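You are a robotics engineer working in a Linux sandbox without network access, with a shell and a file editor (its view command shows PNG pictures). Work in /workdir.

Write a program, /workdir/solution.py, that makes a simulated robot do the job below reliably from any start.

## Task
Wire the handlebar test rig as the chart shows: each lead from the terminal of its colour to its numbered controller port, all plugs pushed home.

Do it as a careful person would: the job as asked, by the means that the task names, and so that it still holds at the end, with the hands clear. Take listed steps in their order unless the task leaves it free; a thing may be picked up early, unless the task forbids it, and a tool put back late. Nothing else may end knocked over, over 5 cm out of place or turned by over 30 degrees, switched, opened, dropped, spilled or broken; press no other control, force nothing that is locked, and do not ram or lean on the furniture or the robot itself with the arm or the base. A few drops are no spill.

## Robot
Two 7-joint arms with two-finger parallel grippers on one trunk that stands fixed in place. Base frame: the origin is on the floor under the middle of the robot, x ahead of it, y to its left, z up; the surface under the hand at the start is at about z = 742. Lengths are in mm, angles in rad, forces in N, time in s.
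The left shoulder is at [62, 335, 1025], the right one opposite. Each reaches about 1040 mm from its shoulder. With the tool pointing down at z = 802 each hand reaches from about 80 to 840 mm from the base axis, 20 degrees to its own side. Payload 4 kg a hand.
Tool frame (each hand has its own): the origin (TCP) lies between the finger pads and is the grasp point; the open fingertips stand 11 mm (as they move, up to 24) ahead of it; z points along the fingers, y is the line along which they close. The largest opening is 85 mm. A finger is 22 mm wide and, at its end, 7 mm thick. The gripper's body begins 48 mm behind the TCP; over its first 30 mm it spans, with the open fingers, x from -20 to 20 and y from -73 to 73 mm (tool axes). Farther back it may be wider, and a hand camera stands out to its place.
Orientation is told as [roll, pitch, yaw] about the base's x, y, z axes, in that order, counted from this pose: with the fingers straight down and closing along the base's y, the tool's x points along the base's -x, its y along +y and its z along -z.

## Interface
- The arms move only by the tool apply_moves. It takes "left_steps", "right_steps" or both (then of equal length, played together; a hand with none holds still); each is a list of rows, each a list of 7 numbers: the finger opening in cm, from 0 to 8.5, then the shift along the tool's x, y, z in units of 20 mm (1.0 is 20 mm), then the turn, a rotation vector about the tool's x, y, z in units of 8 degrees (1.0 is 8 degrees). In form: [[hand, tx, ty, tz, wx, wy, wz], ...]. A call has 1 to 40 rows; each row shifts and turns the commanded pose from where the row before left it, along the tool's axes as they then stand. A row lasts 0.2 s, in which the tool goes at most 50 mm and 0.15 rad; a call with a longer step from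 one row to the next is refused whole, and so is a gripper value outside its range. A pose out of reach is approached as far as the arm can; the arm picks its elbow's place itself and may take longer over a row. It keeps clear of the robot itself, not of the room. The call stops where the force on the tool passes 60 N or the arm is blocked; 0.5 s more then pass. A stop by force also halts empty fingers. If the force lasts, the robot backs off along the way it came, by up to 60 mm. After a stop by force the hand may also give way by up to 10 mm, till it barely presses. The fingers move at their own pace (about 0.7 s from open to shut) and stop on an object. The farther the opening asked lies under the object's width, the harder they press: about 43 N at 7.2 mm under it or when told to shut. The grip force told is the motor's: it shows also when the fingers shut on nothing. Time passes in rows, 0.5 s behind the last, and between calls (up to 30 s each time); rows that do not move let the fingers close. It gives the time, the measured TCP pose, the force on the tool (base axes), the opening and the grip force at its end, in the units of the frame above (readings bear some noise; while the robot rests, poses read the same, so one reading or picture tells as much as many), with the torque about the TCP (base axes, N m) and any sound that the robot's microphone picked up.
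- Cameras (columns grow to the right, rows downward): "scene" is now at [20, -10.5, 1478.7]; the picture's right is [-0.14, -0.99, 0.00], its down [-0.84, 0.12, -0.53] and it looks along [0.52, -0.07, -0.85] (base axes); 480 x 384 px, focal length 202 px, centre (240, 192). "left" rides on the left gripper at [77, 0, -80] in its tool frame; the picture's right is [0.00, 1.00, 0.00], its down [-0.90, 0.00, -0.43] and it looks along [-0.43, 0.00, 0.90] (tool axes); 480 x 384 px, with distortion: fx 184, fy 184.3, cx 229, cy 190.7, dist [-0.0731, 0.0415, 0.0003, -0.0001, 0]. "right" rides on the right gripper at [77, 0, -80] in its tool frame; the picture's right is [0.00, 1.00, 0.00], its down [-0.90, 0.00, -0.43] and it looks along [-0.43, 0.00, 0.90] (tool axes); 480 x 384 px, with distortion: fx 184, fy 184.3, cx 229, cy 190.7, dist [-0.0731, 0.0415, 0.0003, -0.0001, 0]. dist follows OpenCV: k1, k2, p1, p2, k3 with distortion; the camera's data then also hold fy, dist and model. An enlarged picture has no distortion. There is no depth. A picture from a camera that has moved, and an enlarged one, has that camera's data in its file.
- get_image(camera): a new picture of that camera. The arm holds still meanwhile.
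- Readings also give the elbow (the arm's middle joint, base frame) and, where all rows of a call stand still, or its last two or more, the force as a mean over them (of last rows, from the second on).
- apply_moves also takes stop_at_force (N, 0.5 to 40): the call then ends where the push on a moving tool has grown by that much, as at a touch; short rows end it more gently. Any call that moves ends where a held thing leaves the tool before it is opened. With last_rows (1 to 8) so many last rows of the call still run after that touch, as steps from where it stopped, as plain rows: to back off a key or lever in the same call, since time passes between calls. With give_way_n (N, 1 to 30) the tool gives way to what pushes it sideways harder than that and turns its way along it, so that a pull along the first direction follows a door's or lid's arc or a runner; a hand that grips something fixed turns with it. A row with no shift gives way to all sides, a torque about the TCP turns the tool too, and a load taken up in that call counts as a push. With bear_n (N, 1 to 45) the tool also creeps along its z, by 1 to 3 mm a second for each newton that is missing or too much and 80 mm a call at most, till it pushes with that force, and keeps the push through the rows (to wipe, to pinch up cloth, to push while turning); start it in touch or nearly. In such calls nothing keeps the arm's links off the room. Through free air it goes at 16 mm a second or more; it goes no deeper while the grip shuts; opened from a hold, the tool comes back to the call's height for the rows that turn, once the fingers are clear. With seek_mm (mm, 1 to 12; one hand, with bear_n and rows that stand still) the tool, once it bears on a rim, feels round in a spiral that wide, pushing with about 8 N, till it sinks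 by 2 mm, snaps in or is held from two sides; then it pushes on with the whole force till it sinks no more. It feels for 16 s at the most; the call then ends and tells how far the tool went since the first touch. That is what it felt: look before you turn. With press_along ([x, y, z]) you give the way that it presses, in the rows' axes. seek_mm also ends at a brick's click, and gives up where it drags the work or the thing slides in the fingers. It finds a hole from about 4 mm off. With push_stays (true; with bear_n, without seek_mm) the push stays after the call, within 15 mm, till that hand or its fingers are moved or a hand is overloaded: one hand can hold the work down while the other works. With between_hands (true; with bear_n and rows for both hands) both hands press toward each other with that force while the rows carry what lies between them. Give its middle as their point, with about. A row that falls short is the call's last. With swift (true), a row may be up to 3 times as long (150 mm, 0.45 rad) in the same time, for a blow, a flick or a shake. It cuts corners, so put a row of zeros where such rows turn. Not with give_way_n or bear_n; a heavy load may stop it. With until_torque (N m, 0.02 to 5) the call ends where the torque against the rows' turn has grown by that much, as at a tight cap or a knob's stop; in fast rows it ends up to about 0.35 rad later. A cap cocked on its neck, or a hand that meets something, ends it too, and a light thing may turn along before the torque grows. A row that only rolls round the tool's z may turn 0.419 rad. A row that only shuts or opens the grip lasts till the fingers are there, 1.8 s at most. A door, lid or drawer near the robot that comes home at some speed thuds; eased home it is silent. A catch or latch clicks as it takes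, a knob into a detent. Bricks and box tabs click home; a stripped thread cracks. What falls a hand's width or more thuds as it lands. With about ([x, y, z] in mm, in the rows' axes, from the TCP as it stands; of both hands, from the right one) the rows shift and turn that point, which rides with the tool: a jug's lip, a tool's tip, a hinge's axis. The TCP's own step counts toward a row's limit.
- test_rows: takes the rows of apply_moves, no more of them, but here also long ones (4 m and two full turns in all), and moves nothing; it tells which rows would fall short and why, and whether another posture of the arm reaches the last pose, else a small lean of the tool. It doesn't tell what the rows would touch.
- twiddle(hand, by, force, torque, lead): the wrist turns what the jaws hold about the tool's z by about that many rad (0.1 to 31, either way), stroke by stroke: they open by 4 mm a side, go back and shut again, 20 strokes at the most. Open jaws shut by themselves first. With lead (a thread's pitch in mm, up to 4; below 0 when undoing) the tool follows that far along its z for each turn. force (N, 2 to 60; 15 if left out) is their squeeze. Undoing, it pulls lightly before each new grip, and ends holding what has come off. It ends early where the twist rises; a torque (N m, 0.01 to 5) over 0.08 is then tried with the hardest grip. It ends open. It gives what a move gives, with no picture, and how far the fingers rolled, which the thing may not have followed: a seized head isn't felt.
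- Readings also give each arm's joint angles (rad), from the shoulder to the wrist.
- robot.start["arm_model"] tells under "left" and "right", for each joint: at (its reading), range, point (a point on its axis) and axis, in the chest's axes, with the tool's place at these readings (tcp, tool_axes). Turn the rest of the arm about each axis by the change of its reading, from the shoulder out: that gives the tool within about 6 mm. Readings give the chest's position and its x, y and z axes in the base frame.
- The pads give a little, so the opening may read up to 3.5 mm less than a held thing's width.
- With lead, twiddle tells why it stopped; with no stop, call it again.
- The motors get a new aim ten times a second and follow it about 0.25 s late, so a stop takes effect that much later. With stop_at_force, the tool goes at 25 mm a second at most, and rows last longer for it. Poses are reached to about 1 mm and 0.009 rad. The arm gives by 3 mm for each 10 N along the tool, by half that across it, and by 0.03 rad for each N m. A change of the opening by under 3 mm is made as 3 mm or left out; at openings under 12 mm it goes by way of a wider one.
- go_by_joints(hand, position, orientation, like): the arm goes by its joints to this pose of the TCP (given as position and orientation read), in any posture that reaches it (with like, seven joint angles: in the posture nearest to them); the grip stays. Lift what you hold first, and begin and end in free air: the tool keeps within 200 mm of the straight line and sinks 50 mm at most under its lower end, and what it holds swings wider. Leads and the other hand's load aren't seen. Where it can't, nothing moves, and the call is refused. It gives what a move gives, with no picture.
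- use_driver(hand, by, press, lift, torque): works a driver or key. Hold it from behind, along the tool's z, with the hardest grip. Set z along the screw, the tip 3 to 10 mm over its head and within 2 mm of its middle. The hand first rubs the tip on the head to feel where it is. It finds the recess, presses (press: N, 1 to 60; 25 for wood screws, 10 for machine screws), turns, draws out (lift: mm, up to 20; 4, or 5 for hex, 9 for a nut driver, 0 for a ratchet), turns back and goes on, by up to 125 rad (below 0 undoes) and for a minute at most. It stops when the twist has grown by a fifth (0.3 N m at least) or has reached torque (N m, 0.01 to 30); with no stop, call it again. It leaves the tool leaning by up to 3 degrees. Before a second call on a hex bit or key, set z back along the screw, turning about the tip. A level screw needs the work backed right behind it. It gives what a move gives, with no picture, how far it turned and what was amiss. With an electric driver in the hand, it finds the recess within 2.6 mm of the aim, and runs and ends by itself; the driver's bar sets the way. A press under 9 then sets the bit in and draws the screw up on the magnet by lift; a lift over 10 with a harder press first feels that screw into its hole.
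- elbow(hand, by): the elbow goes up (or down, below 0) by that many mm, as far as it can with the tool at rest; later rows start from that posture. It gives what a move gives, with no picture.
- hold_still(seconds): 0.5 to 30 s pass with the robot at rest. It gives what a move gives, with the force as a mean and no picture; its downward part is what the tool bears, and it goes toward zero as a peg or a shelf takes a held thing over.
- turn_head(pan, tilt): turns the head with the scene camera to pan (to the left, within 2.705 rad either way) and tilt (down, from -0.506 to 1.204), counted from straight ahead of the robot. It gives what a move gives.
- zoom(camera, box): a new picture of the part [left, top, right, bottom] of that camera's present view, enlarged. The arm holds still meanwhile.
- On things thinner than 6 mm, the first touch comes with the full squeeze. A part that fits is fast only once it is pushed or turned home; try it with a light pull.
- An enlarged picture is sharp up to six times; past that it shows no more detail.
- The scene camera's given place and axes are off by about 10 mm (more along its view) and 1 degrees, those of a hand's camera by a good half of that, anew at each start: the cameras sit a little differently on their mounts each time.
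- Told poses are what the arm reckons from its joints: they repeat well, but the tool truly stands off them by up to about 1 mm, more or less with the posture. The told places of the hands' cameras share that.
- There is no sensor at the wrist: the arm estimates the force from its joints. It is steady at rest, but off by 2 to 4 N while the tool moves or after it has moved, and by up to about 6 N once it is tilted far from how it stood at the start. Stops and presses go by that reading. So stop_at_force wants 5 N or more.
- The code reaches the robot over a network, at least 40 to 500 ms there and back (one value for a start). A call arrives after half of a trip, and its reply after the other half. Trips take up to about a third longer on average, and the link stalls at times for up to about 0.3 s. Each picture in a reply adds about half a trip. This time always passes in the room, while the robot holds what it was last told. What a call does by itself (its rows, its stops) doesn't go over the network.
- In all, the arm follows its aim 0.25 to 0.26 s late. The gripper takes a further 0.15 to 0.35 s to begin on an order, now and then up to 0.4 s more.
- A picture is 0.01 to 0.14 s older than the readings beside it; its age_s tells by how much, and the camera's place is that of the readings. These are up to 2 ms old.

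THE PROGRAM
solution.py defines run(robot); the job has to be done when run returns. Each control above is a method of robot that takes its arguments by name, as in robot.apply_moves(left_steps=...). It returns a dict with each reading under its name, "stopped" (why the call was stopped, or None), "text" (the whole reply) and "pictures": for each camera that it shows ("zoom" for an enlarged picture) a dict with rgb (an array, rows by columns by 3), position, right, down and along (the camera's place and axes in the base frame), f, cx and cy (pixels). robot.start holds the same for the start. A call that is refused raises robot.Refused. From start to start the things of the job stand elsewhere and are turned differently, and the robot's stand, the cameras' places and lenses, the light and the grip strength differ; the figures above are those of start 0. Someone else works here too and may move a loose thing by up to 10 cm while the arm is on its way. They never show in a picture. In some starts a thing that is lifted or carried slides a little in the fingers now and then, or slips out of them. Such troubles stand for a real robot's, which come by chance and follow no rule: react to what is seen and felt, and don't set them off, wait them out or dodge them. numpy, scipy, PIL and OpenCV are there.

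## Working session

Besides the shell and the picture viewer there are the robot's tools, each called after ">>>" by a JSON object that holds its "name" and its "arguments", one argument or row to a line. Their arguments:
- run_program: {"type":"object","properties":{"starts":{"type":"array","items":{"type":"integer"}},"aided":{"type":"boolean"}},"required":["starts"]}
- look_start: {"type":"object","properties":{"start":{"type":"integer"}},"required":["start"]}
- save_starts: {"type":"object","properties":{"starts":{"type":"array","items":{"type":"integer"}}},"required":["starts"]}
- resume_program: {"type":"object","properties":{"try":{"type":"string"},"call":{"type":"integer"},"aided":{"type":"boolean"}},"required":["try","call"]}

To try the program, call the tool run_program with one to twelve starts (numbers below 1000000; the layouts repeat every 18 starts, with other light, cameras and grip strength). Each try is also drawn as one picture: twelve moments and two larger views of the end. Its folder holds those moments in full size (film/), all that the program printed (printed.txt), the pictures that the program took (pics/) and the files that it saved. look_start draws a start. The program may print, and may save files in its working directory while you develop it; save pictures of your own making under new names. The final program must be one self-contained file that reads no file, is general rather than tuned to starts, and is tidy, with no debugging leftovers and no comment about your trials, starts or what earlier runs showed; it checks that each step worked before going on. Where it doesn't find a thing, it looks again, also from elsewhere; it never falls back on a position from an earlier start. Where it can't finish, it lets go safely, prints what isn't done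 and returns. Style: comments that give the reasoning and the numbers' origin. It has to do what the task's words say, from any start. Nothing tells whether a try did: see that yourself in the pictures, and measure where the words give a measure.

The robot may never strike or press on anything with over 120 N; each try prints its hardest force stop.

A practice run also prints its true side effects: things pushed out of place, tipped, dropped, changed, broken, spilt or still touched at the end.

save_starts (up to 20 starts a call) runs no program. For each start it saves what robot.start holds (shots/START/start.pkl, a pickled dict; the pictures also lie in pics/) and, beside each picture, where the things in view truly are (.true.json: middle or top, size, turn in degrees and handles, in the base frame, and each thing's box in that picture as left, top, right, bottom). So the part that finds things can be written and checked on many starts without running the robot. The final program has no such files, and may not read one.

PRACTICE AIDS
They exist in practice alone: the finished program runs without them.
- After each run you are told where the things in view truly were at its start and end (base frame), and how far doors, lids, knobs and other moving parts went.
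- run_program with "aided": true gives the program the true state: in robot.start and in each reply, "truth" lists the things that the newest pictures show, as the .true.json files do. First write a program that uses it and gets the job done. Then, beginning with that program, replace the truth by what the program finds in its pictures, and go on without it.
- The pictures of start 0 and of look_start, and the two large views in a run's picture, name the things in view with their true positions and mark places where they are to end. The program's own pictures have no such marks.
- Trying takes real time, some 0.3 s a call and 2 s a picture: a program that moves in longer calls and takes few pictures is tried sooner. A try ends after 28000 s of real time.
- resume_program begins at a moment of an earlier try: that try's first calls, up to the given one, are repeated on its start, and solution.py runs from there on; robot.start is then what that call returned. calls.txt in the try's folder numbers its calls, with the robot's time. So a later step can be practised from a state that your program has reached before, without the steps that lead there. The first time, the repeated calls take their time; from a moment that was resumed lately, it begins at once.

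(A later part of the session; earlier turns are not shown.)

```bash
cd /workdir && cat src/40_leads.py
```

```text
# ---------------------------------------------------------------- finding plugs and cords

@dataclass
class Plug:
    """A plug that lies on the bench with its pin toward `yaw`, or a place for one."""
    colour: str
    centre: np.ndarray
    yaw: float
    score: float = 1.0

    def point(self, along):
        return self.centre + along * heading(self.yaw)

    def moved(self, by):
        return Plug(self.colour, self.centre + by, self.yaw)

    def patch(self, along, half_width):
        return plane_grid(self.centre, heading(self.yaw), along, leftward(self.yaw), (-half_width, half_width), 1.0)


class Plan:
    """Pictures from one camera, redrawn as seen from straight above, for things at one level.
    `maps` tells how surely each cell has a lead's colour or is dark; `others`, for each colour,
    how surely it has that of another lead."""

    def __init__(self, views, origin, yaw, ahead, across, step):
        self.view, self.step = views[0], step
        self.grid = plane_grid(origin, heading(yaw), ahead, leftward(yaw), across, step)
        images, masks = zip(*(view.sample(self.grid) for view in views))
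        weights = np.array([ndimage.distance_transform_edt(mask) + 1e-3 for mask in masks], np.float32)[..., None]
        image, shown = (weights * images).sum(0) / weights.sum(0), np.any(masks, axis=0)
        self.image = image  #D

        # White and dark are told against the bare bench round them: the median over 50 mm.
        coarse = cv2.resize(image, None, fx=step / 2, fy=step / 2, interpolation=cv2.INTER_AREA)
        bench = cv2.medianBlur(np.clip(coarse, 0, 255).astype(np.uint8), 25).astype(np.float32)
        bench = cv2.resize(cv2.GaussianBlur(bench, (0, 0), 2), shown.shape[::-1])
        white = np.minimum(1.2 * bench + 5, 252)        # a fifth brighter, unless the camera clips
        self.maps = hues(balanced(image, shown))
        grey = 1 - np.max(list(self.maps.values()), axis=0)
        self.maps["white"] = grey * ramp(image, white - np.maximum(0.7 * (white - bench), 8), white).min(-1)
        self.maps["dark"] = grey * ramp((image / (bench + 5)).max(-1), 0.75, 0.5)
        for layer in self.maps.values():
            layer *= shown
        self.others = {colour: np.max([self.maps[other] for other in COLOURS if other != colour], axis=0)
                       for colour in COLOURS}

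    def values(self, layer, points):
        index = [(points - self.grid[0, 0]) @ (neighbour - self.grid[0, 0]) / self.step ** 2
                 for neighbour in (self.grid[1, 0], self.grid[0, 1])]
        return ndimage.map_coordinates(layer, index, order=1)

    def mean(self, layer, centres, yaws, along, across):
        """The mean of a layer over a set of points, for each of many places that a plug may have."""
        a, b = (v.ravel() for v in np.meshgrid(along, across))
        cos, sin = np.cos(yaws)[..., None], np.sin(yaws)[..., None]
        offsets = np.stack([a * cos - b * sin, a * sin + b * cos, 0 * a * cos], -1)
        return self.values(layer, centres[..., None, :] + offsets).mean(-1)

    def likeness(self, colour, centres, yaws):
        """How much like a plug (0 to 1): a coloured body wider than a cord, none of that colour
        beside or ahead of it, a black boot and a cord behind. What another cord hides counts
        a good half."""
        def part(name, along, across, credit=0.0):
            seen = self.mean(self.maps[name], centres, yaws, along, across)
            return seen + credit * self.mean(self.others[colour], centres, yaws, along, across) if credit else seen
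        body = np.minimum(*(part(colour, np.linspace(-11, 11, 7), [side * 2.5, side * 4], 0.6) for side in (-1, 1)))
        beside = part(colour, np.linspace(-20, 12, 5), [-10, 10])
        ahead = part(colour, [20, 24, 28], [-3, 0, 3])
        boot = part("dark", [-22, -20, -18], [-1.5, 0, 1.5], 0.55)
        tail = np.max([part(colour, [-28, -32], [left]) for left in (-3, 0, 3)], axis=0)
        return np.clip(body - 0.7 * beside - 0.4 * ahead, 0, 1) * (0.3 + 0.55 * boot + 0.15 * tail)

    def plugs(self, colour):
        """Everything that looks like a plug of this colour, the likeliest first."""
        # The search starts wherever the colour fills a 9 mm square, which a 4 mm cord doesn't.
        size = int(9 / self.step) | 1
        thick = cv2.blur(self.maps[colour], (size, size))
        thick -= cv2.blur(self.maps[colour], (4 * size + 1, 4 * size + 1))
        seeds = np.argwhere((thick > 0.3) & (thick == ndimage.maximum_filter(thick, size)))
        yaws = np.radians(np.arange(0, 360, 8))[:, None]
        slide = np.arange(-14, 15, 2.0)[:, None] * np.stack([np.cos(yaws), np.sin(yaws), 0 * yaws], -1)
        found = []
        for row, column in seeds:
            centres = self.grid[row, column] + slide
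            scores = self.likeness(colour, centres, yaws)
            k, j = np.unravel_index(scores.argmax(), scores.shape)
            if scores[k, j] > 0.25:
                found.append(self.refine(Plug(colour, centres[k, j], yaws[k, 0])))

        # Without a boot nothing scores over 0.3, and two plugs can't share a body or a boot.
        kept = []
        for plug in sorted(found, key=lambda plug: -plug.score):
            if plug.score > 0.35 and all(apart(plug.point(along), other.point(along)) > 2 * PLUG_RADIUS - 1
                                         for other in kept for along in (0, -20)):
                kept.append(plug)
        return kept

    def refine(self, plug):
        """Shifts and turns the plug till its outline fits: inside it the body's colour and the
        boot's black count for it, bare bench against it, and a cord on top not at all."""
        body = 2 * self.maps[plug.colour] + self.others[plug.colour] - 1
        boot = 2 * self.maps["dark"] + self.others[plug.colour] - 1
        for size in (2.0, 1.0, 1.0, 0.5, 0.25):
            along, left, turn = size * np.array(list(itertools.product((0, -1, 1), repeat=3))).T
            centres = plug.point(along[:, None]) + left[:, None] * leftward(plug.yaw)
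            yaws = plug.yaw + turn / PIN_TIP
            fit = 4 * self.mean(body, centres, yaws, np.linspace(BODY_REAR, BODY_FRONT, 20), np.linspace(-6.5, 6.5, 14))
            fit += self.mean(boot, centres, yaws, np.linspace(BOOT_END, BODY_REAR, 8), np.linspace(-3.8, 3.8, 8))
            plug = Plug(plug.colour, centres[fit.argmax()], wrap(yaws[fit.argmax()]))
        plug.score = float(self.likeness(plug.colour, plug.centre, np.array(plug.yaw)))
        return plug

    def room(self, taken, height):
        """A layer with the distance to the nearest thing in `taken`. What is thinner than half
        a cord is grain, or the glint on a pin. A cord may hang in the air, so it is counted all
        along its line of sight up to `height`."""
        thin = int(np.ceil(2.0 / self.step))
        taken = ndimage.binary_opening(taken > 0.5, np.ones((thin, thin))).astype(np.float32)
        smeared = [self.values(taken, self.view.onto_level(self.grid + up * UP, self.grid[0, 0, 2]))
                   for up in np.arange(0, height + 1, 6)]
        return (ndimage.distance_transform_edt(np.max(smeared, axis=0) < 0.5) * self.step).astype(np.float32)

    def trace(self, colour, point, yaw):
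        """Follows a cord from a point on it, also for 40 mm under other cords; a point every 5 mm."""
        trail, sure = [point], 1
        turns = np.radians(np.arange(-40, 41, 4))
        while len(trail) < min(sure + 8, CORD_LENGTH / 5 + 4):
            own, hidden = (self.mean(layer, trail[-1], yaw + turns, [3, 5, 7, 10], [-1, 0, 1])
                           for layer in (self.maps[colour], self.others[colour]))
            best = (own + 0.3 * hidden - 0.3 * np.abs(turns)).argmax()
            yaw += turns[best]
            trail.append(trail[-1] + 5 * heading(yaw))
            if own[best] > 0.4:
                sure = len(trail)
        return np.array(trail[:sure])

    def gap(self, colour, rig, socket):
        """By how much the plug in this socket stands short of home, or None if there is none.
        The plan must be at the sockets' level. The boot is the mark, as the body has the colour
        of the terminal behind it."""
        gaps, lefts = (v.ravel() for v in np.meshgrid(np.arange(-3, HOME + 2, 0.5), np.arange(-3, 3.1, 1.0)))
        centres, yaw = rig.point(-(BODY_FRONT + gaps[:, None]), SOCKETS[socket] + lefts[:, None]), np.array(rig.yaw)
        boot = self.mean(self.maps["dark"], centres, yaw, np.linspace(BOOT_END + 2, BODY_REAR, 8), [-2, 0, 2])
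        body = self.mean(self.maps[colour], centres, yaw, np.linspace(BODY_REAR + 3, BODY_REAR + 10, 8), [-3, 0, 3])
        cord = self.mean(self.maps[colour], centres, yaw, np.linspace(BOOT_END - 5, BOOT_END, 6), [0])
        best = (boot + body + cord).argmax()
        if body[best] > 0.3 and boot[best] + cord[best] > 0.4: log("  seat", socket, gaps[best], lefts[best], boot[best], body[best], cord[best])  #D
        return gaps[best] if body[best] > 0.5 and boot[best] + cord[best] > 0.6 else None


# ---------------------------------------------------------------- the plug in the hand

@dataclass
class Hold:
    """How a plug sits between the fingers: its middle in the tool's axes, and how far its nose
    dips. The pads fix the rest. It points along the tool's -x, away from the hand's camera."""
    centre: np.ndarray
    dip: float = 0.0

    @property
    def forward(self):
        return np.array([-np.cos(self.dip), 0.0, np.sin(self.dip)])

    def point(self, along, up=0.0):
        return self.centre + along * self.forward - up * np.array([np.sin(self.dip), 0.0, np.cos(self.dip)])


def summit(signal, near):
    """The middle of the peak at this index, to a fraction of a sample."""
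    index = np.arange(max(near - 5, 0), min(near + 6, len(signal)))
    weight = np.maximum(signal[index] - 0.5 * signal[index].max(), 0) + 1e-9
    return weight @ index / weight.sum()


def measure_hold(view, pose, lying, colour):
    """How the plug sits in the fingers, or None if no plug is seen there, or another cord with it.
    `lying` is the hold that it would have if it had lain flat and had not moved since.

    The camera looks along the gap between the pads. It sees three edges cross that gap: the two
    ends of the boot and the front of the body. The boot's width tells how far off they are."""
    position, axes = pose
    camera = (view.position - position) @ axes
    sight = (lying.centre - camera) * [1, 0, 1]
    distance = np.linalg.norm(sight)
    sight /= distance
    onward = np.array([-sight[2], 0.0, sight[0]])

    # A strip square to the line of sight, in cells of 0.1 mm; column 80 is the middle of the gap.
    step, first = 0.1, -30.0
    grid = plane_grid(lying.centre, onward, (first, 34), np.array([0.0, 1.0, 0.0]), (-8, 8), step)
    strip, _ = view.sample(position + grid @ axes.T)
    line = np.log(strip[:, 72:89] + 12).mean(1)

    # The boot is a fall of the light and, 5 to 12 mm on, a rise; it is 4 to 10 mm wide.
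    rise = ndimage.gaussian_filter1d(line.max(1), 1.5, order=1)
    strength, start, end = max((min(-rise[i], rise[j]), i, j) for i in range(5, 280) for j in range(i + 50, i + 120))
    if strength < 0.05:
        log("  hold: no boot", strength)  #D
        return None
    start, end = summit(-rise, start), summit(rise, end)
    row = int(start + 0.45 * (end - start))
    sideways = ndimage.gaussian_filter1d(strip[row - 6:row + 7].max(-1).mean(0), 1.2, order=1)
    width = summit(sideways, 100 + sideways[100:131].argmax()) - summit(-sideways, 30 + sideways[30:61].argmin())

    def row_of(point):
        return ((point - camera) @ onward * distance / ((point - camera) @ sight) - first) / step

    # Where the three edges are on the plug, as (along, up). The boot is a cone, 7.15 mm wide at
    # -18.1 and wider by 0.27 mm for each mm.
    boot_start, boot_end, body_front = (-23.8, 2.0), (-14.6, 4.0), (13.6, 5.5)

    def misses(x, front):
        hold = Hold(np.array([x[0], 0.0, x[1]]), x[2])
        near, far = row_of(hold.point(BOOT_END)), row_of(hold.point(BOOT_END + 10))
        along = BOOT_END + 10 * (row - near) / (far - near)
        boot = (7.15 + 0.27 * (along + 18.1)) * distance / ((hold.point(along) - camera) @ sight) / step
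        lowest = max(hold.point(*edge)[2] for edge in ((BODY_REAR, -PLUG_RADIUS), (BODY_FRONT, -PLUG_RADIUS), (PIN_TIP, -1.5)))
        return [row_of(hold.point(*boot_start)) - start, row_of(hold.point(*boot_end)) - end,
                0.0 if front is None else (row_of(hold.point(*body_front)) - front) / 1.5, (boot - width) / 0.6,
                # Weaker hints: its lowest point was on the bench, and it was about where and as expected.
                (lowest - lying.centre[2] - PLUG_RADIUS) / 1.2, (x[0] - lying.centre[0]) / 6, x[2] / 0.3]

    def fit(front):
        x = least_squares(misses, [*lying.centre[[0, 2]], 0.01], args=(front,), x_scale=[1, 1, 0.05], loss="soft_l1").x
        return Hold(np.array([x[0], 0.0, x[1]]), x[2]), np.abs(misses(x, front)[:3]).max()

    # The front edge has whatever lies behind it for a ground, so it is sought as any change of
    # colour within some 2 mm of where the boot alone puts it.
    change = np.linalg.norm(ndimage.gaussian_filter1d(line, 1.5, axis=0, order=1), axis=1)
    change -= ndimage.median_filter(change, 21)
    expected = row_of(fit(None)[0].point(*body_front))
    likely = np.exp(-0.5 * ((np.arange(len(change)) - expected) * step / 2.0) ** 2)
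    front = summit(change, (np.minimum(change, 0.04) * likely).argmax())
    hold, miss = fit(front)
    if miss > 6 or front - end < 100:
        log("  hold: no fit", miss, front - end)  #D
        return None

    body = hues(strip[int(end) + 15:int(front) - 15, 40:121])
    own = body.pop(colour).mean() if colour in body else 1.0
    foreign = np.max(list(body.values()), axis=0).mean()
    log("  hold", hold.centre - lying.centre, np.degrees(hold.dip), "miss", miss, "foreign", foreign, "own", own)  #D
    return hold if own > 0.6 and foreign < 0.08 else None
```

```bash
cd /workdir && cat src/50_arm.py
```

```text
# ---------------------------------------------------------------- moving

FINGERS_DOWN = np.diag([-1.0, 1.0, -1.0])       # the tool's axes at orientation [0, 0, 0]
CAMERA_PLACE = np.array([77.0, 0.0, -80.0])     # a hand's camera in the tool's axes; only for aiming zooms
CAMERA_AXES = np.array([[0.0, 1.0, 0.0], [-0.903, 0.0, -0.43], [-0.43, 0.0, 0.903]])
EASY_POSTURE = [-0.7, 0.35, -0.7, 1.6, 0.25, 1.3, 2.5]      # elbow up, each joint well inside its range


def tool_axes(yaw, pitch=0.0):
    return Rotation.from_euler("ZY", [yaw, pitch]).as_matrix() @ FINGERS_DOWN


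class Arm:
    """One arm with its gripper and camera. A pose is (position, matrix of the tool's axes)."""

    def __init__(self, robot, name):
        self.robot, self.name = robot, name
        self.reply = robot.start
        self.aim = self.pose        # rows count from the commanded pose, not from the measured one
        self.jaws = 85.0
        self.mount = np.zeros(6)
        self.rig = None             # as this arm sees it, so that its own 1 mm of error cancels
        self.parked = False

    def read(self, what):
        return np.array(self.reply[f"{self.name}_{what}"], float)

    @property
    def pose(self):
        return self.read("position"), Rotation.from_euler("xyz", self.read("orientation")).as_matrix() @ FINGERS_DOWN

    def rows(self, path, step, turn):
        """The path as rows of at most `step` and `turn`, in their units of 1 cm, 20 mm and 8 degrees."""
        rows = []
        position, axes = self.aim
        for goal, goal_axes in path:
            twist = Rotation.from_matrix(axes.T @ goal_axes).as_rotvec()
            count = int(max(np.linalg.norm(goal - position) / step, np.linalg.norm(twist) / turn)) + 1
            for _ in range(count):
                shift = axes.T @ (goal - position) / count
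                rows.append([float(v) for v in (self.jaws / 10, *shift / 20, *np.degrees(twist) / count / 8)])
                axes = axes @ Rotation.from_rotvec(twist / count).as_matrix()
            position = goal
        return rows

    def can_follow(self, path):
        rows = self.rows(path, 150.0, 0.5)
        return len(rows) <= 40 and "fall short" not in self.robot.test_rows(**{f"{self.name}_steps": rows})["text"]

    def move(self, *path, step=40.0, jaws=None, **options):
        """Goes through the poses in straight lines, and tells whether it got to the last one."""
        if jaws is not None:
            self.jaws = jaws
        self.parked = False
        rows = self.rows(path, step, 0.12)
        for first in range(0, len(rows), 40):
            self.reply = self.robot.apply_moves(**{f"{self.name}_steps": rows[first:first + 40]}, **options)
            if self.reply["stopped"] or "out of reach" in self.reply["text"]:
                self.aim = self.pose
                return False
        self.aim = path[-1]
        return True

    def shift(self, by, **options):
        return self.move((self.aim[0] + by, self.aim[1]), **options)

    def set_jaws(self, opening):
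        self.move(self.aim, jaws=opening)

    def relax(self):
        """Aims at where the tool is, so that it pushes no more."""
        self.move(self.pose)

    def park(self):
        """Goes out of the head camera's view of bench and chart, and unwinds the arm if need be."""
        if self.parked:
            return
        position, yaw = np.array([430.0, SIDE[self.name] * 430.0, 1030.0]), SIDE[self.name] * 0.45
        lifted = np.r_[self.aim[0][:2], max(self.aim[0][2], 930.0)]     # the fingers clear the handlebar
        arrived = self.move((lifted, self.aim[1]), (position, tool_axes(yaw)), step=48.0)
        if not arrived or np.abs(self.read("joint angles") - EASY_POSTURE).max() > 0.8:
            try:
                self.reply = self.robot.go_by_joints(hand=self.name, position=position.tolist(),
                                                     orientation=[0.0, 0.0, yaw], like=EASY_POSTURE)
                self.aim = self.pose if self.reply["stopped"] else (position, tool_axes(yaw))
            except self.robot.Refused:
                log("go_by_joints refused")  #D
                self.move((position, tool_axes(yaw)))
        self.parked = True

    def look(self):
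        return View(self.robot.get_image(camera=self.name)["pictures"][self.name], self.mount)

    def look_at(self, points):
        """An enlarged picture of the points."""
        position, axes = self.pose
        right, down, along = CAMERA_AXES @ axes.T
        whole = View(dict(self.robot.start["pictures"][self.name], position=position + axes @ CAMERA_PLACE,
                          right=right, down=down, along=along), self.mount)
        return View(self.robot.zoom(camera=self.name, box=whole.zoom_box(points))["pictures"]["zoom"], self.mount)


# ---------------------------------------------------------------- finding one's bearings

class Survey:
    """Finds the rig, reads the chart and calibrates all three cameras on the sockets. As told,
    the cameras are off by 5 to 10 mm, while a 4 mm pin has to meet its hole within about one."""

    def __init__(self, robot, arms):
        self.robot, self.arms = robot, arms
        self.scene_mount = np.zeros(6)
        rig = self.find_rig()
        self.chart = self.find_chart(rig)
        for arm in arms:
            self.calibrate(arm, rig)
            arm.park()
            rig = arm.rig
        self.rig = Rig(np.mean([arm.rig.origin for arm in arms], axis=0), np.mean([arm.rig.yaw for arm in arms]))
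        self.calibrate_scene()

    def scene_zoom(self, points):
        return View(self.robot.zoom(camera="scene", box=self.scene.zoom_box(points))["pictures"]["zoom"], self.scene_mount)

    def bench_views(self):
        """The bench in front of the rig, in two halves so that a cord is some three pixels wide."""
        return [self.scene_zoom([self.rig.point(inward, left, -SOCKET_HEIGHT) for inward in (-370, 50) for left in span])
                for span in ((-30, 480), (-440, 70))]

    def find_rig(self):
        for arm in self.arms:
            arm.park()
        for pan in (None, 0.0, 0.5, -0.5):
            if pan is not None:
                self.robot.turn_head(pan=pan, tilt=0.9)
            self.scene = View(self.robot.get_image(camera="scene")["pictures"]["scene"])
            rig = rough_rig(self.scene)
            if rig is not None:
                return rig
        raise Trouble("the rig is not to be seen")

    def chart_views(self, rig):
        """Views of the chart for as long as they are asked for: from the head, then from the hands."""
        for width, top in ((280, 400), (380, 500), (200, 350)):
            yield self.scene_zoom([rig.point(inward, left, up) for inward, up in ((100, 0), (200, top))
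                                   for left in (-width, width)])
        for arm in self.arms:
            arm.move((rig.point(-130, SIDE[arm.name] * 120, 300), tool_axes(rig.yaw, np.radians(-60))))
            view = arm.look()
            arm.park()
            yield view

    def find_chart(self, rig):
        """The first reading that two views agree on, or else the only one that there is."""
        readings = []
        for view in self.chart_views(rig):
            reading = read_chart(view, rig)
            log("chart", reading)  #D
            if reading in readings:
                return reading
            if reading is not None:
                readings.append(reading)
        if len(readings) != 1:
            raise Trouble("the chart can't be read")
        return readings[0]

    def calibrate(self, arm, rough):
        """Looks at the sockets with the hand turned about all three axes; only so can an error of
        the camera's mount be told from one of the rig's place."""
        # (aside from port 3, yaw, pitch and roll in degrees, distance). The first view is the
        # widest: it takes in terminals as well, which settles which port is which.
        stations = [(70, 0, -35, 0, 130), (40, 40, -25, 0, 90), (90, 5, -20, 25, 90),
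                    (90, 5, -20, -25, 90), (110, 0, -8, 0, 90), (140, -10, -45, 0, 90)]
        side, sightings, rig, miss = SIDE[arm.name], [], rough, np.inf
        for aside, yaw, pitch, roll, distance in stations * 2:
            turn = Rotation.from_euler("xyz", [roll, pitch, np.degrees(rig.yaw) + side * yaw], degrees=True)
            axes = turn.as_matrix() @ FINGERS_DOWN
            arm.move((rig.point(0, side * aside) - distance * axes[:, 2], axes), jaws=85.0)
            view = arm.look()
            seen = find_sockets(view, rig, 16 if sightings else 50)
            if seen:
                sightings.append((view.picture, seen))
                arm.mount, rig, miss = adjust(sightings, rough, rig_doubt=50.0, mount_doubt=6.0)
                log("cal", arm.name, len(seen), arm.mount[:3], rig.origin, np.degrees(rig.yaw), miss)  #D
            if len(sightings) == len(stations):
                break
        if len(sightings) < 3 or miss > 1.5:
            raise Trouble(f"the {arm.name} hand's camera does not find the sockets")
        arm.rig = rig

    def calibrate_scene(self):
        """Fits the head camera to the rig as the hands found it, from closer views if need be."""
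        sightings = []
        for width in (None, 120, 240):
            views = self.bench_views() if width is None else [
                self.scene_zoom([self.rig.point(0, left - width), self.rig.point(0, left + width)]) for left in (170, -100)]
            sightings += [(view.picture, seen) for view in views if (seen := find_sockets(view, self.rig, 45))]
            if sum(len(seen) for _, seen in sightings) >= len(SOCKETS):
                break
        if sightings:       # without any, its told place has to do: the hands look again anyway
            self.scene_mount, _, _ = adjust(sightings, self.rig, rig_doubt=0.05, mount_doubt=12.0)
            self.scene = View(self.scene.picture, self.scene_mount)
        log("scene", [len(s) for _, s in sightings], self.scene_mount)  #D
```

```bash
cd /workdir && cat src/60_hand.py
```

```text
# ---------------------------------------------------------------- handling a plug

FINGERTIP = 24.0        # how far the nearly shut fingertips stand ahead of the TCP
FINGER_HALF_WIDTH, FINGER_THICKNESS = 11.0, 7.0
GRIP_AT = -4.0          # along the plug: the fingers then end 7 mm short of the rig when it is home
JAWS = 22.0             # leaves 5 mm on each side of a plug, and still fits between two ports
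# Heights of the fingertips above the bench: just over a lying plug; with a held plug well over
# those that are in; and for looking down, with the hand over the handlebar's height.
SKIM, CARRY, HOVER = 14.0, 70.0, 115.0
LEANS = np.radians([0, 20, 35])


def lying_hold(height, dip=0.0):
    """The hold on a plug that lies flat, gripped with the fingertips so high above the bench."""
    return Hold(np.array([GRIP_AT, 0.0, FINGERTIP + height - PLUG_RADIUS]), dip)


class Hand(Arm):
    """An arm that takes, carries, plugs in and lays down. It grips from above, with its camera
    over the cord. With flip = pi it grips the other way round, which only serves for laying down."""

    def __init__(self, robot, name):
        super().__init__(robot, name)
        self.floor = 0.5            # where the fingertips last met the bare bench, against where it is seen
        self.lying = lying_hold(1.0)

    @property
    def height(self):
        return self.pose[0][2] - FINGERTIP - self.rig.bench

    @property
    def holding(self):
        return self.jaws == 0 and self.read("opening") > 2.0        # even a cord reads nearly 3

    @property
    def snapped(self):
        return "snap" in str(self.reply.get("heard"))

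    def over(self, plug, height, flip=0.0):
        """The pose for gripping the plug, with the fingertips so high above the bench."""
        return np.r_[plug.point(GRIP_AT)[:2], self.rig.bench + FINGERTIP + height], tool_axes(plug.yaw + flip)

    def raised(self, height):
        """The present pose, but with the fingertips so high above the bench."""
        return np.r_[self.aim[0][:2], self.rig.bench + FINGERTIP + height], self.aim[1]

    def before(self, socket, hold, lean, depth, up=0.0):
        """The pose that puts the pin's tip so deep into the socket, in line with it. Leaning
        turns the hand about the plug's axis toward its own shoulder, which lengthens its reach."""
        axes = Rotation.from_euler("ZXY", [self.rig.yaw, -SIDE[self.name] * lean, -hold.dip]).as_matrix() @ FINGERS_DOWN
        return self.rig.point(depth, SOCKETS[socket], up) - axes @ hold.point(PIN_TIP), axes

    def way_to(self, socket, hold, lean):
        """Over the cords of the plugs that are in, then down with the pin 22 mm short of the
        socket: room for a plug that has slid forward in the fingers."""
        return [self.before(socket, hold, lean, depth, up) for depth, up in ((-65, 34), (-22, 34), (-22, 0))]

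    def reach_for(self, socket, lean):
        """The poses that plugging in may call for. A plug that sits nose up takes the wrist
        farther out, and the arm has to aim well past home to push."""
        hold = lying_hold(1.0, dip=-0.1)
        return self.way_to(socket, hold, lean) + [self.before(socket, hold, lean, 35), self.before(socket, hold, lean, HOME, 30)]

    def can_grip(self, plug, flip=0.0, then=()):
        """Whether the fingers clear the rig's base board (it juts out 15 mm), the camera clears
        the handlebar (45 mm in), and the arm reaches the plug and the poses that are to follow."""
        position, axes = self.over(plug, 1, flip)
        tips = position + np.array([[x, y, 0] for x in (-FINGER_HALF_WIDTH, FINGER_HALF_WIDTH)
                                    for y in (-JAWS / 2 - FINGER_THICKNESS, JAWS / 2 + FINGER_THICKNESS)]) @ axes.T
        if self.rig.local(tips)[:, 0].max() > -18 or self.rig.local(position + 105 * axes[:, 0])[0] > 25:
            return False
        return self.can_follow([self.over(plug, height, flip) for height in (HOVER, 1, CARRY)] + list(then))

    def gently(self, *path):
        """Moves with a stop at 8 N: twice the force reading's error, and no harm to a caught cord."""
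        if not self.move(*path, step=20.0, stop_at_force=8.0):
            log("  stopped", self.reply["stopped"], self.rig.local(self.pose[0]), self.read("wrist_force"))  #D
            raise Trouble("the hand was stopped on its way")

    def touch_down(self):
        """Lowers the fingers from close above till they touch, and tells at what height that is."""
        self.move(self.raised(-4), step=4.0, stop_at_force=5.0)
        if abs(self.height) < 2.0 and not self.holding:     # a cord under them would make it 4
            self.floor = self.height
        return self.height

    def look_down(self, point, yaw, level, aside=0.0):
        """A close plan of the surroundings of a point. With the hand 50 mm beyond it, the camera
        is nearly straight above it; but the fingers don't go over the rig."""
        lookout = np.r_[point[:2], self.rig.bench + FINGERTIP + HOVER] + 50 * heading(yaw) + aside * leftward(yaw)
        lookout -= max(0.0, self.rig.local(lookout)[0] + 10) * heading(self.rig.yaw)
        self.move((lookout, tool_axes(yaw)), jaws=JAWS, step=48.0)
        middle = np.r_[point[:2], level]
        view = self.look_at(plane_grid(middle, heading(yaw), (-55, 55), leftward(yaw), (-55, 55), 110))
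        return Plan([view], middle, yaw, (-110, 90), (-100, 100), 0.5)

    def looks_down(self, point, yaw, level):
        """Plans from above and, if asked for, from aside: a cord in the air then hides another part."""
        return (self.look_down(point, yaw, level, aside * SIDE[self.name]) for aside in (0.0, 45.0))

    def find_again(self, plug, flip):
        for plan in self.looks_down(plug.centre, plug.yaw + flip, self.rig.bench + PLUG_RADIUS):
            near = [found for found in plan.plugs(plug.colour)
                    if apart(found.centre, plug.centre) < 30 and abs(wrap(found.yaw - plug.yaw)) < 0.8]
            if near:        # a lead's two plugs may lie side by side, so nearness counts as well
                return max(near, key=lambda found: found.score - apart(found.centre, plug.centre) / 50), plan
        raise Missing("the plug is not where it seemed to be")

    def come_down(self, plug, flip, plan, room):
        """Brings the open fingers over the plug. Where a cord is in their way, they come down
        shut at the nearest free place, slide over the plug and open there: that brushes it aside."""
        length = (GRIP_AT - FINGER_HALF_WIDTH, GRIP_AT + FINGER_HALF_WIDTH)
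        skim = self.floor + SKIM
        if plan.values(room, plug.patch(length, JAWS / 2 + FINGER_THICKNESS)).min() > 2:
            self.move(self.over(plug, CARRY, flip))
            self.gently(self.over(plug, skim + 4, flip))
            return
        shifts = plane_grid(np.zeros(3), heading(plug.yaw), (-45, 45), leftward(plug.yaw), (-45, 45), 3.0)
        for shift in sorted(shifts.reshape(-1, 3), key=np.linalg.norm):
            tips = plug.moved(shift).patch(length, FINGER_THICKNESS)
            if plan.values(room, tips).min() > 3.5 and self.rig.local(tips)[..., 0].max() < -25:
                log("  brush", shift[:2], self.floor)  #D
                self.move(self.over(plug.moved(shift), CARRY, flip), jaws=0.0)
                self.set_jaws(0.0)
                self.gently(self.over(plug.moved(shift), skim, flip), self.over(plug, skim, flip))
                self.set_jaws(JAWS)
                self.look_in_hand()  #D
                return
        raise Trouble("there is no room for the fingers")

    def grip(self, plug, height, flip):
        self.move(self.over(plug, height, flip), jaws=JAWS)
        self.set_jaws(0.0)
        self.lying = lying_hold(height)
        log("  grip", height, self.read("opening"))  #D

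    def take(self, plug, flip=0.0):
        """Grips the plug and lifts it."""
        plug, plan = self.find_again(plug, flip)
        log("take", self.name, self.rig.local(plug.centre)[:2], np.degrees(plug.yaw), plug.score)  #D
        along, across = ((plan.grid - plug.centre) @ axis for axis in (heading(plug.yaw), leftward(plug.yaw)))
        itself = (np.abs(across) < 10) & (along > -45) & (along < PIN_TIP + 4)
        room = plan.room(np.maximum(plan.others[plug.colour], plan.maps[plug.colour] * ~itself), SOCKET_HEIGHT)
        self.come_down(plug, flip, plan, room)

        # The pads have to reach down to the plug's widest part. Standing on one cord, they still do.
        lowest = self.touch_down() + 1
        if lowest > PLUG_RADIUS + 1.5:
            log("  high", lowest)  #D
            raise Trouble("the fingers came down on something")
        self.grip(plug, lowest, flip)
        if self.read("opening") > 13.2 and lowest < 3:
            # The body is 12 to 13 mm wide, so a cord is caught beside it; from 4.5 mm up the pads miss that.
            self.grip(plug, 4.5, flip)
        if not 9.0 < self.read("opening") < 14.0:
            raise Trouble("the fingers did not close on the plug")
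        if not flip:
            self.see_hold(plug.colour)
        if plan.values(room, plug.patch((0, PIN_TIP), PLUG_RADIUS)).min() < 4:
            # A cord lies across its nose and would ride up on it, so the plug backs out first.
            log("  back out")  #D
            self.gently((self.aim[0] - 25 * heading(plug.yaw) + UP, self.aim[1]))
        self.gently(self.raised(CARRY))

    def look_in_hand(self):
        position, axes = self.pose
        return self.look_at(position + np.array([[x, y, 19.0] for x in (-55, 32) for y in (-20, 20)]) @ axes.T)

    def see_hold(self, colour):
        if not self.holding:
            raise Trouble("the plug has slipped from the fingers")
        hold = measure_hold(self.look_in_hand(), self.pose, self.lying, colour)
        if hold is None:
            raise Trouble("the plug is not cleanly in the fingers")
        return hold

    def depth(self, hold):
        """How far the pin's tip is past the rig's front."""
        position, axes = self.pose
        return self.rig.local(position + axes @ hold.point(PIN_TIP))[0]

    def push(self, socket, hold, lean):
        """Pushes straight in till the plug is home or will not go on, and tells whether it snapped.
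        The arm gives like a spring, so each 5 mm of aim adds some 7 N. The snap comes up to
        2 mm before home, which is why one more step follows it."""
        snapped = arrived = False
        for aim in np.arange(max(5, self.depth(hold) + 3), 46, 5):
            self.move(self.before(socket, hold, lean, aim), step=3.0)
            force = -self.read("wrist_force") @ heading(self.rig.yaw)
            log("  push", aim, self.depth(hold), force, self.reply.get("heard"))  #D
            snapped |= self.snapped
            on_the_rim = force > 12 and self.depth(hold) < 0.8
            if arrived or on_the_rim or not self.holding:
                break
            arrived = snapped or self.depth(hold) > HOME
        return snapped

    def seek(self, hold):
        """Feels round for the hole, then pushes with the 45 N that a plug takes at the most."""
        self.relax()
        self.reply = self.robot.apply_moves(**{f"{self.name}_steps": [[0.0] * 7] * 2},
                                            bear_n=45, seek_mm=6, press_along=hold.forward.tolist())
        self.aim = self.pose
        log("  seek", self.depth(hold), self.reply.get("heard"), self.reply["stopped"])  #D
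        return self.snapped

    def seat(self, colour, socket, lean):
        """Pushes the held plug home and lets go of it."""
        def looks_home():       # measured anew, since it may have slid in the fingers
            return self.depth(self.see_hold(colour)) > HOME - 1
        for _ in range(3):
            hold = self.see_hold(colour)
            # Lining up a badly tilted plug would bring the hand to the bench or the handlebar,
            # and fingers that stand out past the body would meet the rig before it is home.
            corners = np.array([[-FINGER_HALF_WIDTH, 0, z] for z in (-5, FINGERTIP)])
            if not -0.2 < hold.dip < 0.5 or ((corners - hold.centre) @ hold.forward).max() > BODY_FRONT - 1:
                raise Trouble("the plug sits badly in the fingers")
            if self.depth(hold) < -6:
                self.gently(self.before(socket, hold, lean, -12))
            if self.push(socket, hold, lean) or looks_home() or self.seek(hold) or looks_home():
                self.relax()
                self.set_jaws(JAWS - 1)
                self.shift(-50 * self.aim[1][:, 2] - 5 * heading(self.rig.yaw), step=15.0)
                return
            self.move(self.before(socket, hold, lean, -22), step=4.0)
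        raise Trouble("the plug does not go in")

    def reseat(self, colour, socket, gap):
        """Grips a plug that stands out of its socket, where it is, and pushes it home."""
        lean = next((lean for lean in LEANS if self.can_follow(self.reach_for(socket, lean))), LEANS[-1])
        self.lying = lying_hold(1.0)
        position, axes = self.before(socket, self.lying, lean, HOME - gap)
        self.move((position - 45 * axes[:, 2], axes), jaws=JAWS - 2)
        self.gently((position, axes))
        self.set_jaws(0.0)
        self.seat(colour, socket, lean)

    def drag(self, cord, pull, flip):
        """Pinches a cord on the bench, draws it along low down, and lets go."""
        self.move(self.over(cord, HOVER, flip), self.over(cord, CARRY, flip), jaws=JAWS - 4)
        self.gently(self.over(cord, 12, flip))
        self.move(self.raised(self.touch_down() + 0.6))
        self.set_jaws(0.0)
        log("  cord", self.height, self.read("opening"))  #D
        if not self.holding:
            raise Trouble("the fingers did not close on the cord")
        self.gently(self.over(cord, 5, flip), self.over(cord.moved(pull), 5, flip))
        self.let_go()

    def lay(self, spot, flip=0.0):
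        """Lays down what the hand holds."""
        self.gently(self.raised(CARRY), self.over(spot, CARRY, flip), self.over(spot, 20, flip))
        self.touch_down()
        self.let_go()

    def let_go(self):
        """Opens, wide enough for a plug that swings round to come free, and goes up."""
        self.shift(UP)
        self.set_jaws(36.0 if self.holding else JAWS)
        self.move(self.raised(max(self.height, CARRY)), step=12.0)
```

```bash
cd /workdir && cat src/70_job.py
```

```text
# ---------------------------------------------------------------- the job

SHOULDERS = {name: np.array([62.0, side * 335.0]) for name, side in SIDE.items()}
ARM_REACH = 715.0       # from the shoulder, seen from above, with the fingers pointing down
FIELD = ((-290.0, -70.0), (-320.0, 385.0))      # the clear part of the bench, in the rig's coordinates
MAX_GAP = 2.0           # a plug that is home is seen within this of its socket
MAX_STEPS = 60          # ten would do; the rest is for setbacks


class Job:
    def __init__(self, robot):
        self.robot = robot
        self.hands = [Hand(robot, name) for name in SIDE]
        self.survey = self.rig = self.plan = None
        self.wired = {}             # socket: how far its plug stands short of home
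        self.loose = {}             # colour of an unfinished lead: its plugs on the bench, from right to left
        self.colour = None          # the lead in work
        self.setbacks = Counter()   # by colour, since its last success
        self.reseats = Counter()    # by socket
        self.phantoms = []          # places where a seeming plug proved to be none

    def sockets(self, colour):
        """The two sockets of a lead, from right to left."""
        return sorted((colour, self.survey.chart[colour]), key=SOCKETS.get)

    def vacant(self, colour):
        return [socket for socket in self.sockets(colour) if socket not in self.wired]

    def anchors(self, colour):
        """Where the cord leaves plugs that are already in."""
        return [self.rig.point(BOOT_END - BODY_FRONT, SOCKETS[socket]) for socket in self.sockets(colour)
                if socket in self.wired]

    def left_of(self, plug):
        return self.rig.local(plug.centre)[1]

    def in_field(self, points):
        local = self.rig.local(points)
        return np.all([(local[..., k] >= low) & (local[..., k] <= high) for k, (low, high) in enumerate(FIELD)], axis=0)

    def nearest_first(self, point):
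        return sorted(self.hands, key=lambda hand: apart(point, SHOULDERS[hand.name]))

    # ------------------------------------------------------------ looking

    def overview(self):
        """Looks at the bench with the hands out of the way. Gives the (colour, socket) that don't
        look as they should: a cord may have pulled a plug out, or one may have slipped half in."""
        for hand in self.hands:
            hand.park()
        views = self.survey.bench_views()
        lying = self.rig.point(0, 0, PLUG_RADIUS - SOCKET_HEIGHT)
        self.plan = Plan(views, lying, self.rig.yaw, (-400, 0), (-480, 500), 1.0)
        fronts = Plan(views, self.rig.origin, self.rig.yaw, (-90, 10), (-300, 390), 1.0)
        doubtful = []
        for colour in COLOURS:
            for socket in self.sockets(colour):
                gap = fronts.gap(colour, self.rig, socket)
                if socket in self.wired and gap is not None and gap <= MAX_GAP:
                    self.wired[socket] = gap
                elif socket in self.wired or gap is not None:
                    doubtful.append((colour, socket))
        return doubtful

    def inspect(self, colour, socket):
        """Looks at a socket from close above, and pushes its plug home unless that is known and
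        seen to be so. Tells whether anything was touched."""
        self.colour = colour
        point = self.rig.point(-20, SOCKETS[socket])
        hand = self.nearest_first(point)[0]
        gaps = (plan.gap(colour, hand.rig, socket) for plan in hand.looks_down(point, self.rig.yaw, hand.rig.origin[2]))
        gap = next((gap for gap in gaps if gap is not None), None)
        log("INSPECT", socket, gap)  #D
        known = self.wired.pop(socket, None) is not None
        if gap is not None:
            self.wired[socket] = gap
            if (gap > MAX_GAP or not known) and self.reseats[socket] < 3:
                self.reseats[socket] += 1
                hand.reseat(colour, socket, gap)
                return True
        hand.park()
        return False

    def loose_plugs(self, colour):
        """The likeliest plugs on the bench, as many as the lead still has to have there."""
        found = []
        for plug in self.plan.plugs(colour):
            if len(self.plan.trace(colour, plug.point(BOOT_END), plug.yaw + np.pi)) < 12:
                plug.score *= 0.6       # no 60 mm of cord behind it: more likely some other thing
            disproved = any(apart(plug.centre, point) < 15 for point in self.phantoms)
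            if self.rig.local(plug.centre)[0] < -15 and plug.score > (0.7 if disproved else 0.3):
                found.append(plug)
        return sorted(sorted(found, key=lambda plug: -plug.score)[:len(self.vacant(colour))], key=self.left_of)

    def lost_end(self, colour):
        """The cord's course, from the end at which no plug is seen. It is traced both ways from
        the longest piece that shows."""
        seen = cv2.blur(self.plan.maps[colour], (3, 3)) * self.in_field(self.plan.grid)
        if seen.max() < 0.3:
            raise Trouble("the lead is not to be seen")
        parts, _ = ndimage.label(seen > 0.5 * seen.max())
        points = self.plan.grid[parts == np.bincount(parts[parts > 0]).argmax()]
        seed = points[len(points) // 2]
        yaws = np.radians(np.arange(0, 180, 6))
        yaw = yaws[self.plan.mean(self.plan.maps[colour], seed, yaws, np.arange(-12, 13, 3), [0]).argmax()]
        trail = np.r_[self.plan.trace(colour, seed, yaw)[:0:-1], self.plan.trace(colour, seed, yaw + np.pi)]
        known = self.anchors(colour) + [plug.point(BOOT_END) for plug in self.loose[colour]]
        return max((trail, trail[::-1]), key=lambda way: min((apart(way[0], point) for point in known), default=0))

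    def search(self, colour, point):
        """Looks from close above round a point; gives a further loose plug of the lead, or none."""
        hand = self.nearest_first(point)[0]
        plan = hand.look_down(point, self.rig.yaw, self.rig.bench + PLUG_RADIUS)
        hand.park()
        # A plug that is in shows within 45 mm of its anchor, being higher than the plan's level.
        return [plug for plug in plan.plugs(colour)
                if all(apart(plug.centre, other.centre) > 11 for other in self.loose[colour])
                and all(apart(plug.centre, anchor) > 45 for anchor in self.anchors(colour))][:1]

    # ------------------------------------------------------------ choosing

    def next_colour(self):
        """A lead that is begun is finished, unless it has had four setbacks. Else: a wired cord
        comes to lie over the loose leads between its sockets, and those must then be drawn from
        under it. That matters the more, the farther such a lead has to go and the less slack it
        will have. So the order is taken in which it matters least."""
        fewest = min(self.setbacks[colour] // 4 for colour in self.loose)
        colours = [colour for colour in self.loose if self.setbacks[colour] // 4 == fewest]
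        for colour in colours:
            if len(self.vacant(colour)) == 1:
                return colour
        spans = {colour: np.array([SOCKETS[socket] for socket in self.sockets(colour)]) for colour in colours}
        lefts = {colour: np.array([self.left_of(plug) for plug in self.loose[colour]]) for colour in colours}

        def burden(over, under):
            covered = np.sum((lefts[under] > spans[over][0] - 25) & (lefts[under] < spans[over][1] + 25))
            if not covered:
                return 0.0
            travel = abs(spans[under].mean() - lefts[under].mean())
            return covered * (0.1 + (travel / (CORD_LENGTH - np.ptp(spans[under]))) ** 2)
        return min(itertools.permutations(colours),
                   key=lambda order: sum(burden(*pair) for pair in itertools.combinations(order, 2)))[0]

    def spots(self, colour, near, hand):
        """Places to lay a plug, facing the rig, within the reach of the hand and of the cord.
        Room for the fingers (up to 26 mm all round) counts ten times as much as nearness."""
        room = self.plan.room(self.plan.others[colour], 18)
        centres = self.plan.grid[::10, ::10].reshape(-1, 3)
        good = self.in_field(centres) & (apart(centres, SHOULDERS[hand.name]) < ARM_REACH)
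        for anchor in self.anchors(colour):
            good &= apart(centres, anchor) < CORD_LENGTH - 70
        centres = centres[good]
        free = np.min([self.plan.values(room, centres + along * heading(self.rig.yaw)) for along in (-20, 0, 20)], axis=0)
        cost = apart(centres, near) - 10 * np.minimum(free, 26)
        return [Plug(colour, centre, self.rig.yaw) for centre in centres[np.argsort(cost)]]

    def under_wiring(self, plug):
        """Whether a plug that is in (it stands out 38 mm) is over the place where the fingers would go."""
        inward, left, _ = self.rig.local(plug.point(GRIP_AT))
        return inward > -58 and any(abs(left - SOCKETS[socket]) < 36 for socket in self.wired)

    def pulls(self, colour, trail, k, room):
        """Ways to pull the cord at its k-th point, the best first. The plug is taken to follow
        like the end of a chain. It should end up free and facing the rig, and the fingers should
        cross no other cord, leave the field or draw their own cord taut."""
        pulls = np.array([length * heading(yaw) for length in (50, 80, 120) for yaw in np.radians(np.arange(0, 360, 15))])
        chain = np.r_[trail[k::-1], [trail[0] + 7 * (trail[0] - trail[1])]]     # the last link is the plug
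        links = apart(chain[1:], chain[:-1])
        chain = np.repeat(chain[:, None], len(pulls), axis=1)
        crossed = np.zeros(len(pulls))
        for _ in range(24):
            chain[0] += pulls / 24
            crossed = np.maximum(crossed, 16 - self.plan.values(room, chain[0]))
            for j, link in enumerate(links):
                toward = chain[j + 1] - chain[j]
                chain[j + 1] = chain[j] + link * toward / (np.linalg.norm(toward, axis=1, keepdims=True) + 1e-9)
        nose = (chain[-1] - chain[-2]) / links[-1]
        body = chain[-2] + 20 * nose
        cost = 0.5 * crossed + 0.03 * np.linalg.norm(pulls, axis=1) - 6 * nose @ heading(self.rig.yaw)
        cost -= np.minimum(self.plan.values(room, body), 28)
        cost += 15 * (pulls @ (trail[k - 2] - trail[k + 2]) > 0)        # pushed, a cord buckles
        cost += 100 * ~self.in_field(chain[0]) + 50 * ~self.in_field(body)
        for anchor in self.anchors(colour):
            cost += 100 * (apart(chain[0], anchor) > CORD_LENGTH - 5 * k - 30)
        return pulls[np.argsort(cost)]

    # ------------------------------------------------------------ acting

    def connect(self, plug, socket):
        """Takes the plug to its socket, if one hand can do both; as upright as may be."""
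        for lean in LEANS:
            for hand in self.nearest_first((plug.centre + self.rig.socket(socket)) / 2):
                if hand.can_grip(plug, then=hand.reach_for(socket, lean)):
                    log("=== connect", plug.colour, socket, hand.name, np.degrees(lean))  #D
                    hand.take(plug)
                    hand.gently(*hand.way_to(socket, hand.lying, lean))
                    hand.seat(plug.colour, socket, lean)
                    self.wired[socket] = 0.0
                    self.setbacks[plug.colour] = 0
                    return True
        return False

    def relay(self, plug, socket):
        """Lays the plug down nearer to its socket and facing the rig, if a hand can."""
        for flip in (0.0, np.pi):
            for hand in self.nearest_first(plug.centre):
                if not hand.can_grip(plug, flip):
                    continue
                for spot in self.spots(plug.colour, self.rig.point(-140, SOCKETS[socket]), hand)[:60:6]:
                    if hand.can_grip(plug, flip, [hand.over(spot, CARRY, flip), hand.over(spot, 1, flip)]):
                        log("=== relay", plug.colour, hand.name, flip, self.rig.local(spot.centre))  #D
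                        hand.take(plug, flip)
                        hand.lay(spot, flip)
                        return True
        return False

    def tow(self, colour, trail):
        """Draws the plug at the head of the trail into the open by its cord. That is pinched where
        it lies free, as near the plug as may be: clear of the plugs that are in, and not within
        130 mm of its own other end, where it still hangs in the air."""
        room = self.plan.room(self.plan.others[colour], SOCKET_HEIGHT)
        free = np.minimum(self.plan.values(room, trail), 18) - 0.02 * np.arange(len(trail))
        free[self.rig.local(trail)[:, 0] > -62] = -np.inf
        for anchor in self.anchors(colour):
            free[apart(trail, anchor) < 130] = -np.inf
        if len(trail) < 7 or free[3:-2].max() < 0:
            raise Trouble("the cord lies free nowhere")
        k = 3 + free[3:-2].argmax()
        yaw = bearing(trail[k - 2] - trail[k + 2])
        cord = Plug(colour, trail[k] - GRIP_AT * heading(yaw), yaw)
        for pull in self.pulls(colour, trail, k, room)[:6]:
            for hand, flip in itertools.product(self.nearest_first(cord.centre), (0.0, np.pi)):
                if hand.can_grip(cord, flip, [hand.over(cord.moved(pull), 1, flip)]):
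                    log("=== tow", colour, hand.name, flip, k, self.rig.local(cord.centre), pull)  #D
                    hand.drag(cord, pull, flip)
                    return
        raise Trouble("no hand reaches the cord")

    def advance(self, colour):
        """One step toward wiring this lead. Setbacks change the means: where a plug stays lost
        the other one goes first, and every third attempt draws the plug elsewhere."""
        self.colour = colour
        plugs, sockets = self.loose[colour], self.vacant(colour)
        if len(plugs) < len(sockets) and not (plugs and self.setbacks[colour] % 2):
            trail = self.lost_end(colour)
            plugs = sorted(plugs + self.search(colour, trail[0]), key=self.left_of)
            log("=== search", colour, self.rig.local(trail[0]), len(trail), len(plugs))  #D
            if len(plugs) < len(sockets):
                self.tow(colour, trail)
                return

        # The left plug is for the left socket, so that the cord doesn't cross itself; and the
        # one that leads the way goes first, so that it isn't dragged over the other.
        leftwards = np.mean([SOCKETS[socket] for socket in sockets]) > np.mean([self.left_of(plug) for plug in plugs])
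        plug, socket = (plugs[-1], sockets[-1]) if leftwards else (plugs[0], sockets[0])
        if self.setbacks[colour] % 3 == 2:
            self.setbacks[colour] += 1
        elif not self.under_wiring(plug):
            try:
                if self.connect(plug, socket) or self.relay(plug, socket):
                    return
            except Missing:
                self.phantoms.append(plug.centre)
                raise
        self.tow(colour, self.plan.trace(colour, plug.point(BOOT_END), plug.yaw + np.pi))

    def put_down(self, hand):
        """Lays down what the hand holds: at a free place, or where it is if the cord won't follow."""
        hand.relax()
        inward = hand.rig.local(hand.pose[0])[0]
        hand.shift(min(0.0, -70 - inward) * heading(hand.rig.yaw), step=4.0)    # out from between the sockets
        here = Plug(self.colour, hand.aim[0], bearing(-hand.aim[1][:, 0]))
        spots = self.spots(self.colour, here.centre - 50 * heading(hand.rig.yaw), hand)
        try:
            hand.lay(Plug(self.colour, (spots + [here])[0].centre, here.yaw))
        except Trouble:
            hand.touch_down()
            hand.let_go()

    def free_hands(self):
        for hand in self.hands:
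            if hand.parked or self.plan is None:
                continue
            if hand.holding and hand.height > 10:
                self.put_down(hand)
            else:
                hand.let_go()

    def step(self):
        """One look and one deed. Tells whether there was anything left to do."""
        for colour, socket in self.overview():
            if self.inspect(colour, socket):
                return True
        self.loose = {colour: self.loose_plugs(colour) for colour in COLOURS if self.vacant(colour)}
        log("loose", {c: [(*np.round(self.rig.local(p.centre)[:2]).astype(int).tolist(), int(np.degrees(p.yaw)), round(p.score, 2)) for p in ps] for c, ps in self.loose.items()})  #D
        if self.loose:
            self.advance(self.next_colour())
        return bool(self.loose)

    def work(self):
        self.survey = Survey(self.robot, self.hands)
        self.rig = self.survey.rig
        for _ in range(MAX_STEPS):
            try:
                if not self.step():
                    return
            except (Trouble, self.robot.Refused) as trouble:
                print(f"Setback with the {self.colour} lead: {trouble}.")
                log("TROUBLE", self.colour, trouble)  #D
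                self.setbacks[self.colour] += 1
                self.free_hands()
        raise Trouble("too many setbacks")

    def report(self):
        if self.survey is None:
            print("Not done: no lead is wired.")
            return
        for colour in COLOURS:
            port = self.survey.chart[colour]
            undone = [name for socket, name in ((colour, "its terminal"), (port, f"port {port}"))
                      if self.wired.get(socket, np.inf) > MAX_GAP]
            if undone:
                print(f"Not done: the {colour} lead is not home in {' and '.join(undone)}.")
            else:
                print(f"The {colour} lead runs from its terminal to port {port}; both plugs are home.")


def run(robot):
    job = Job(robot)
    try:
        job.work()
    except (Trouble, robot.Refused) as trouble:
        print(f"Giving up: {trouble}.")
        with suppress(robot.Refused):
            job.free_hands()
            for hand in job.hands:
                hand.park()
    job.report()
```

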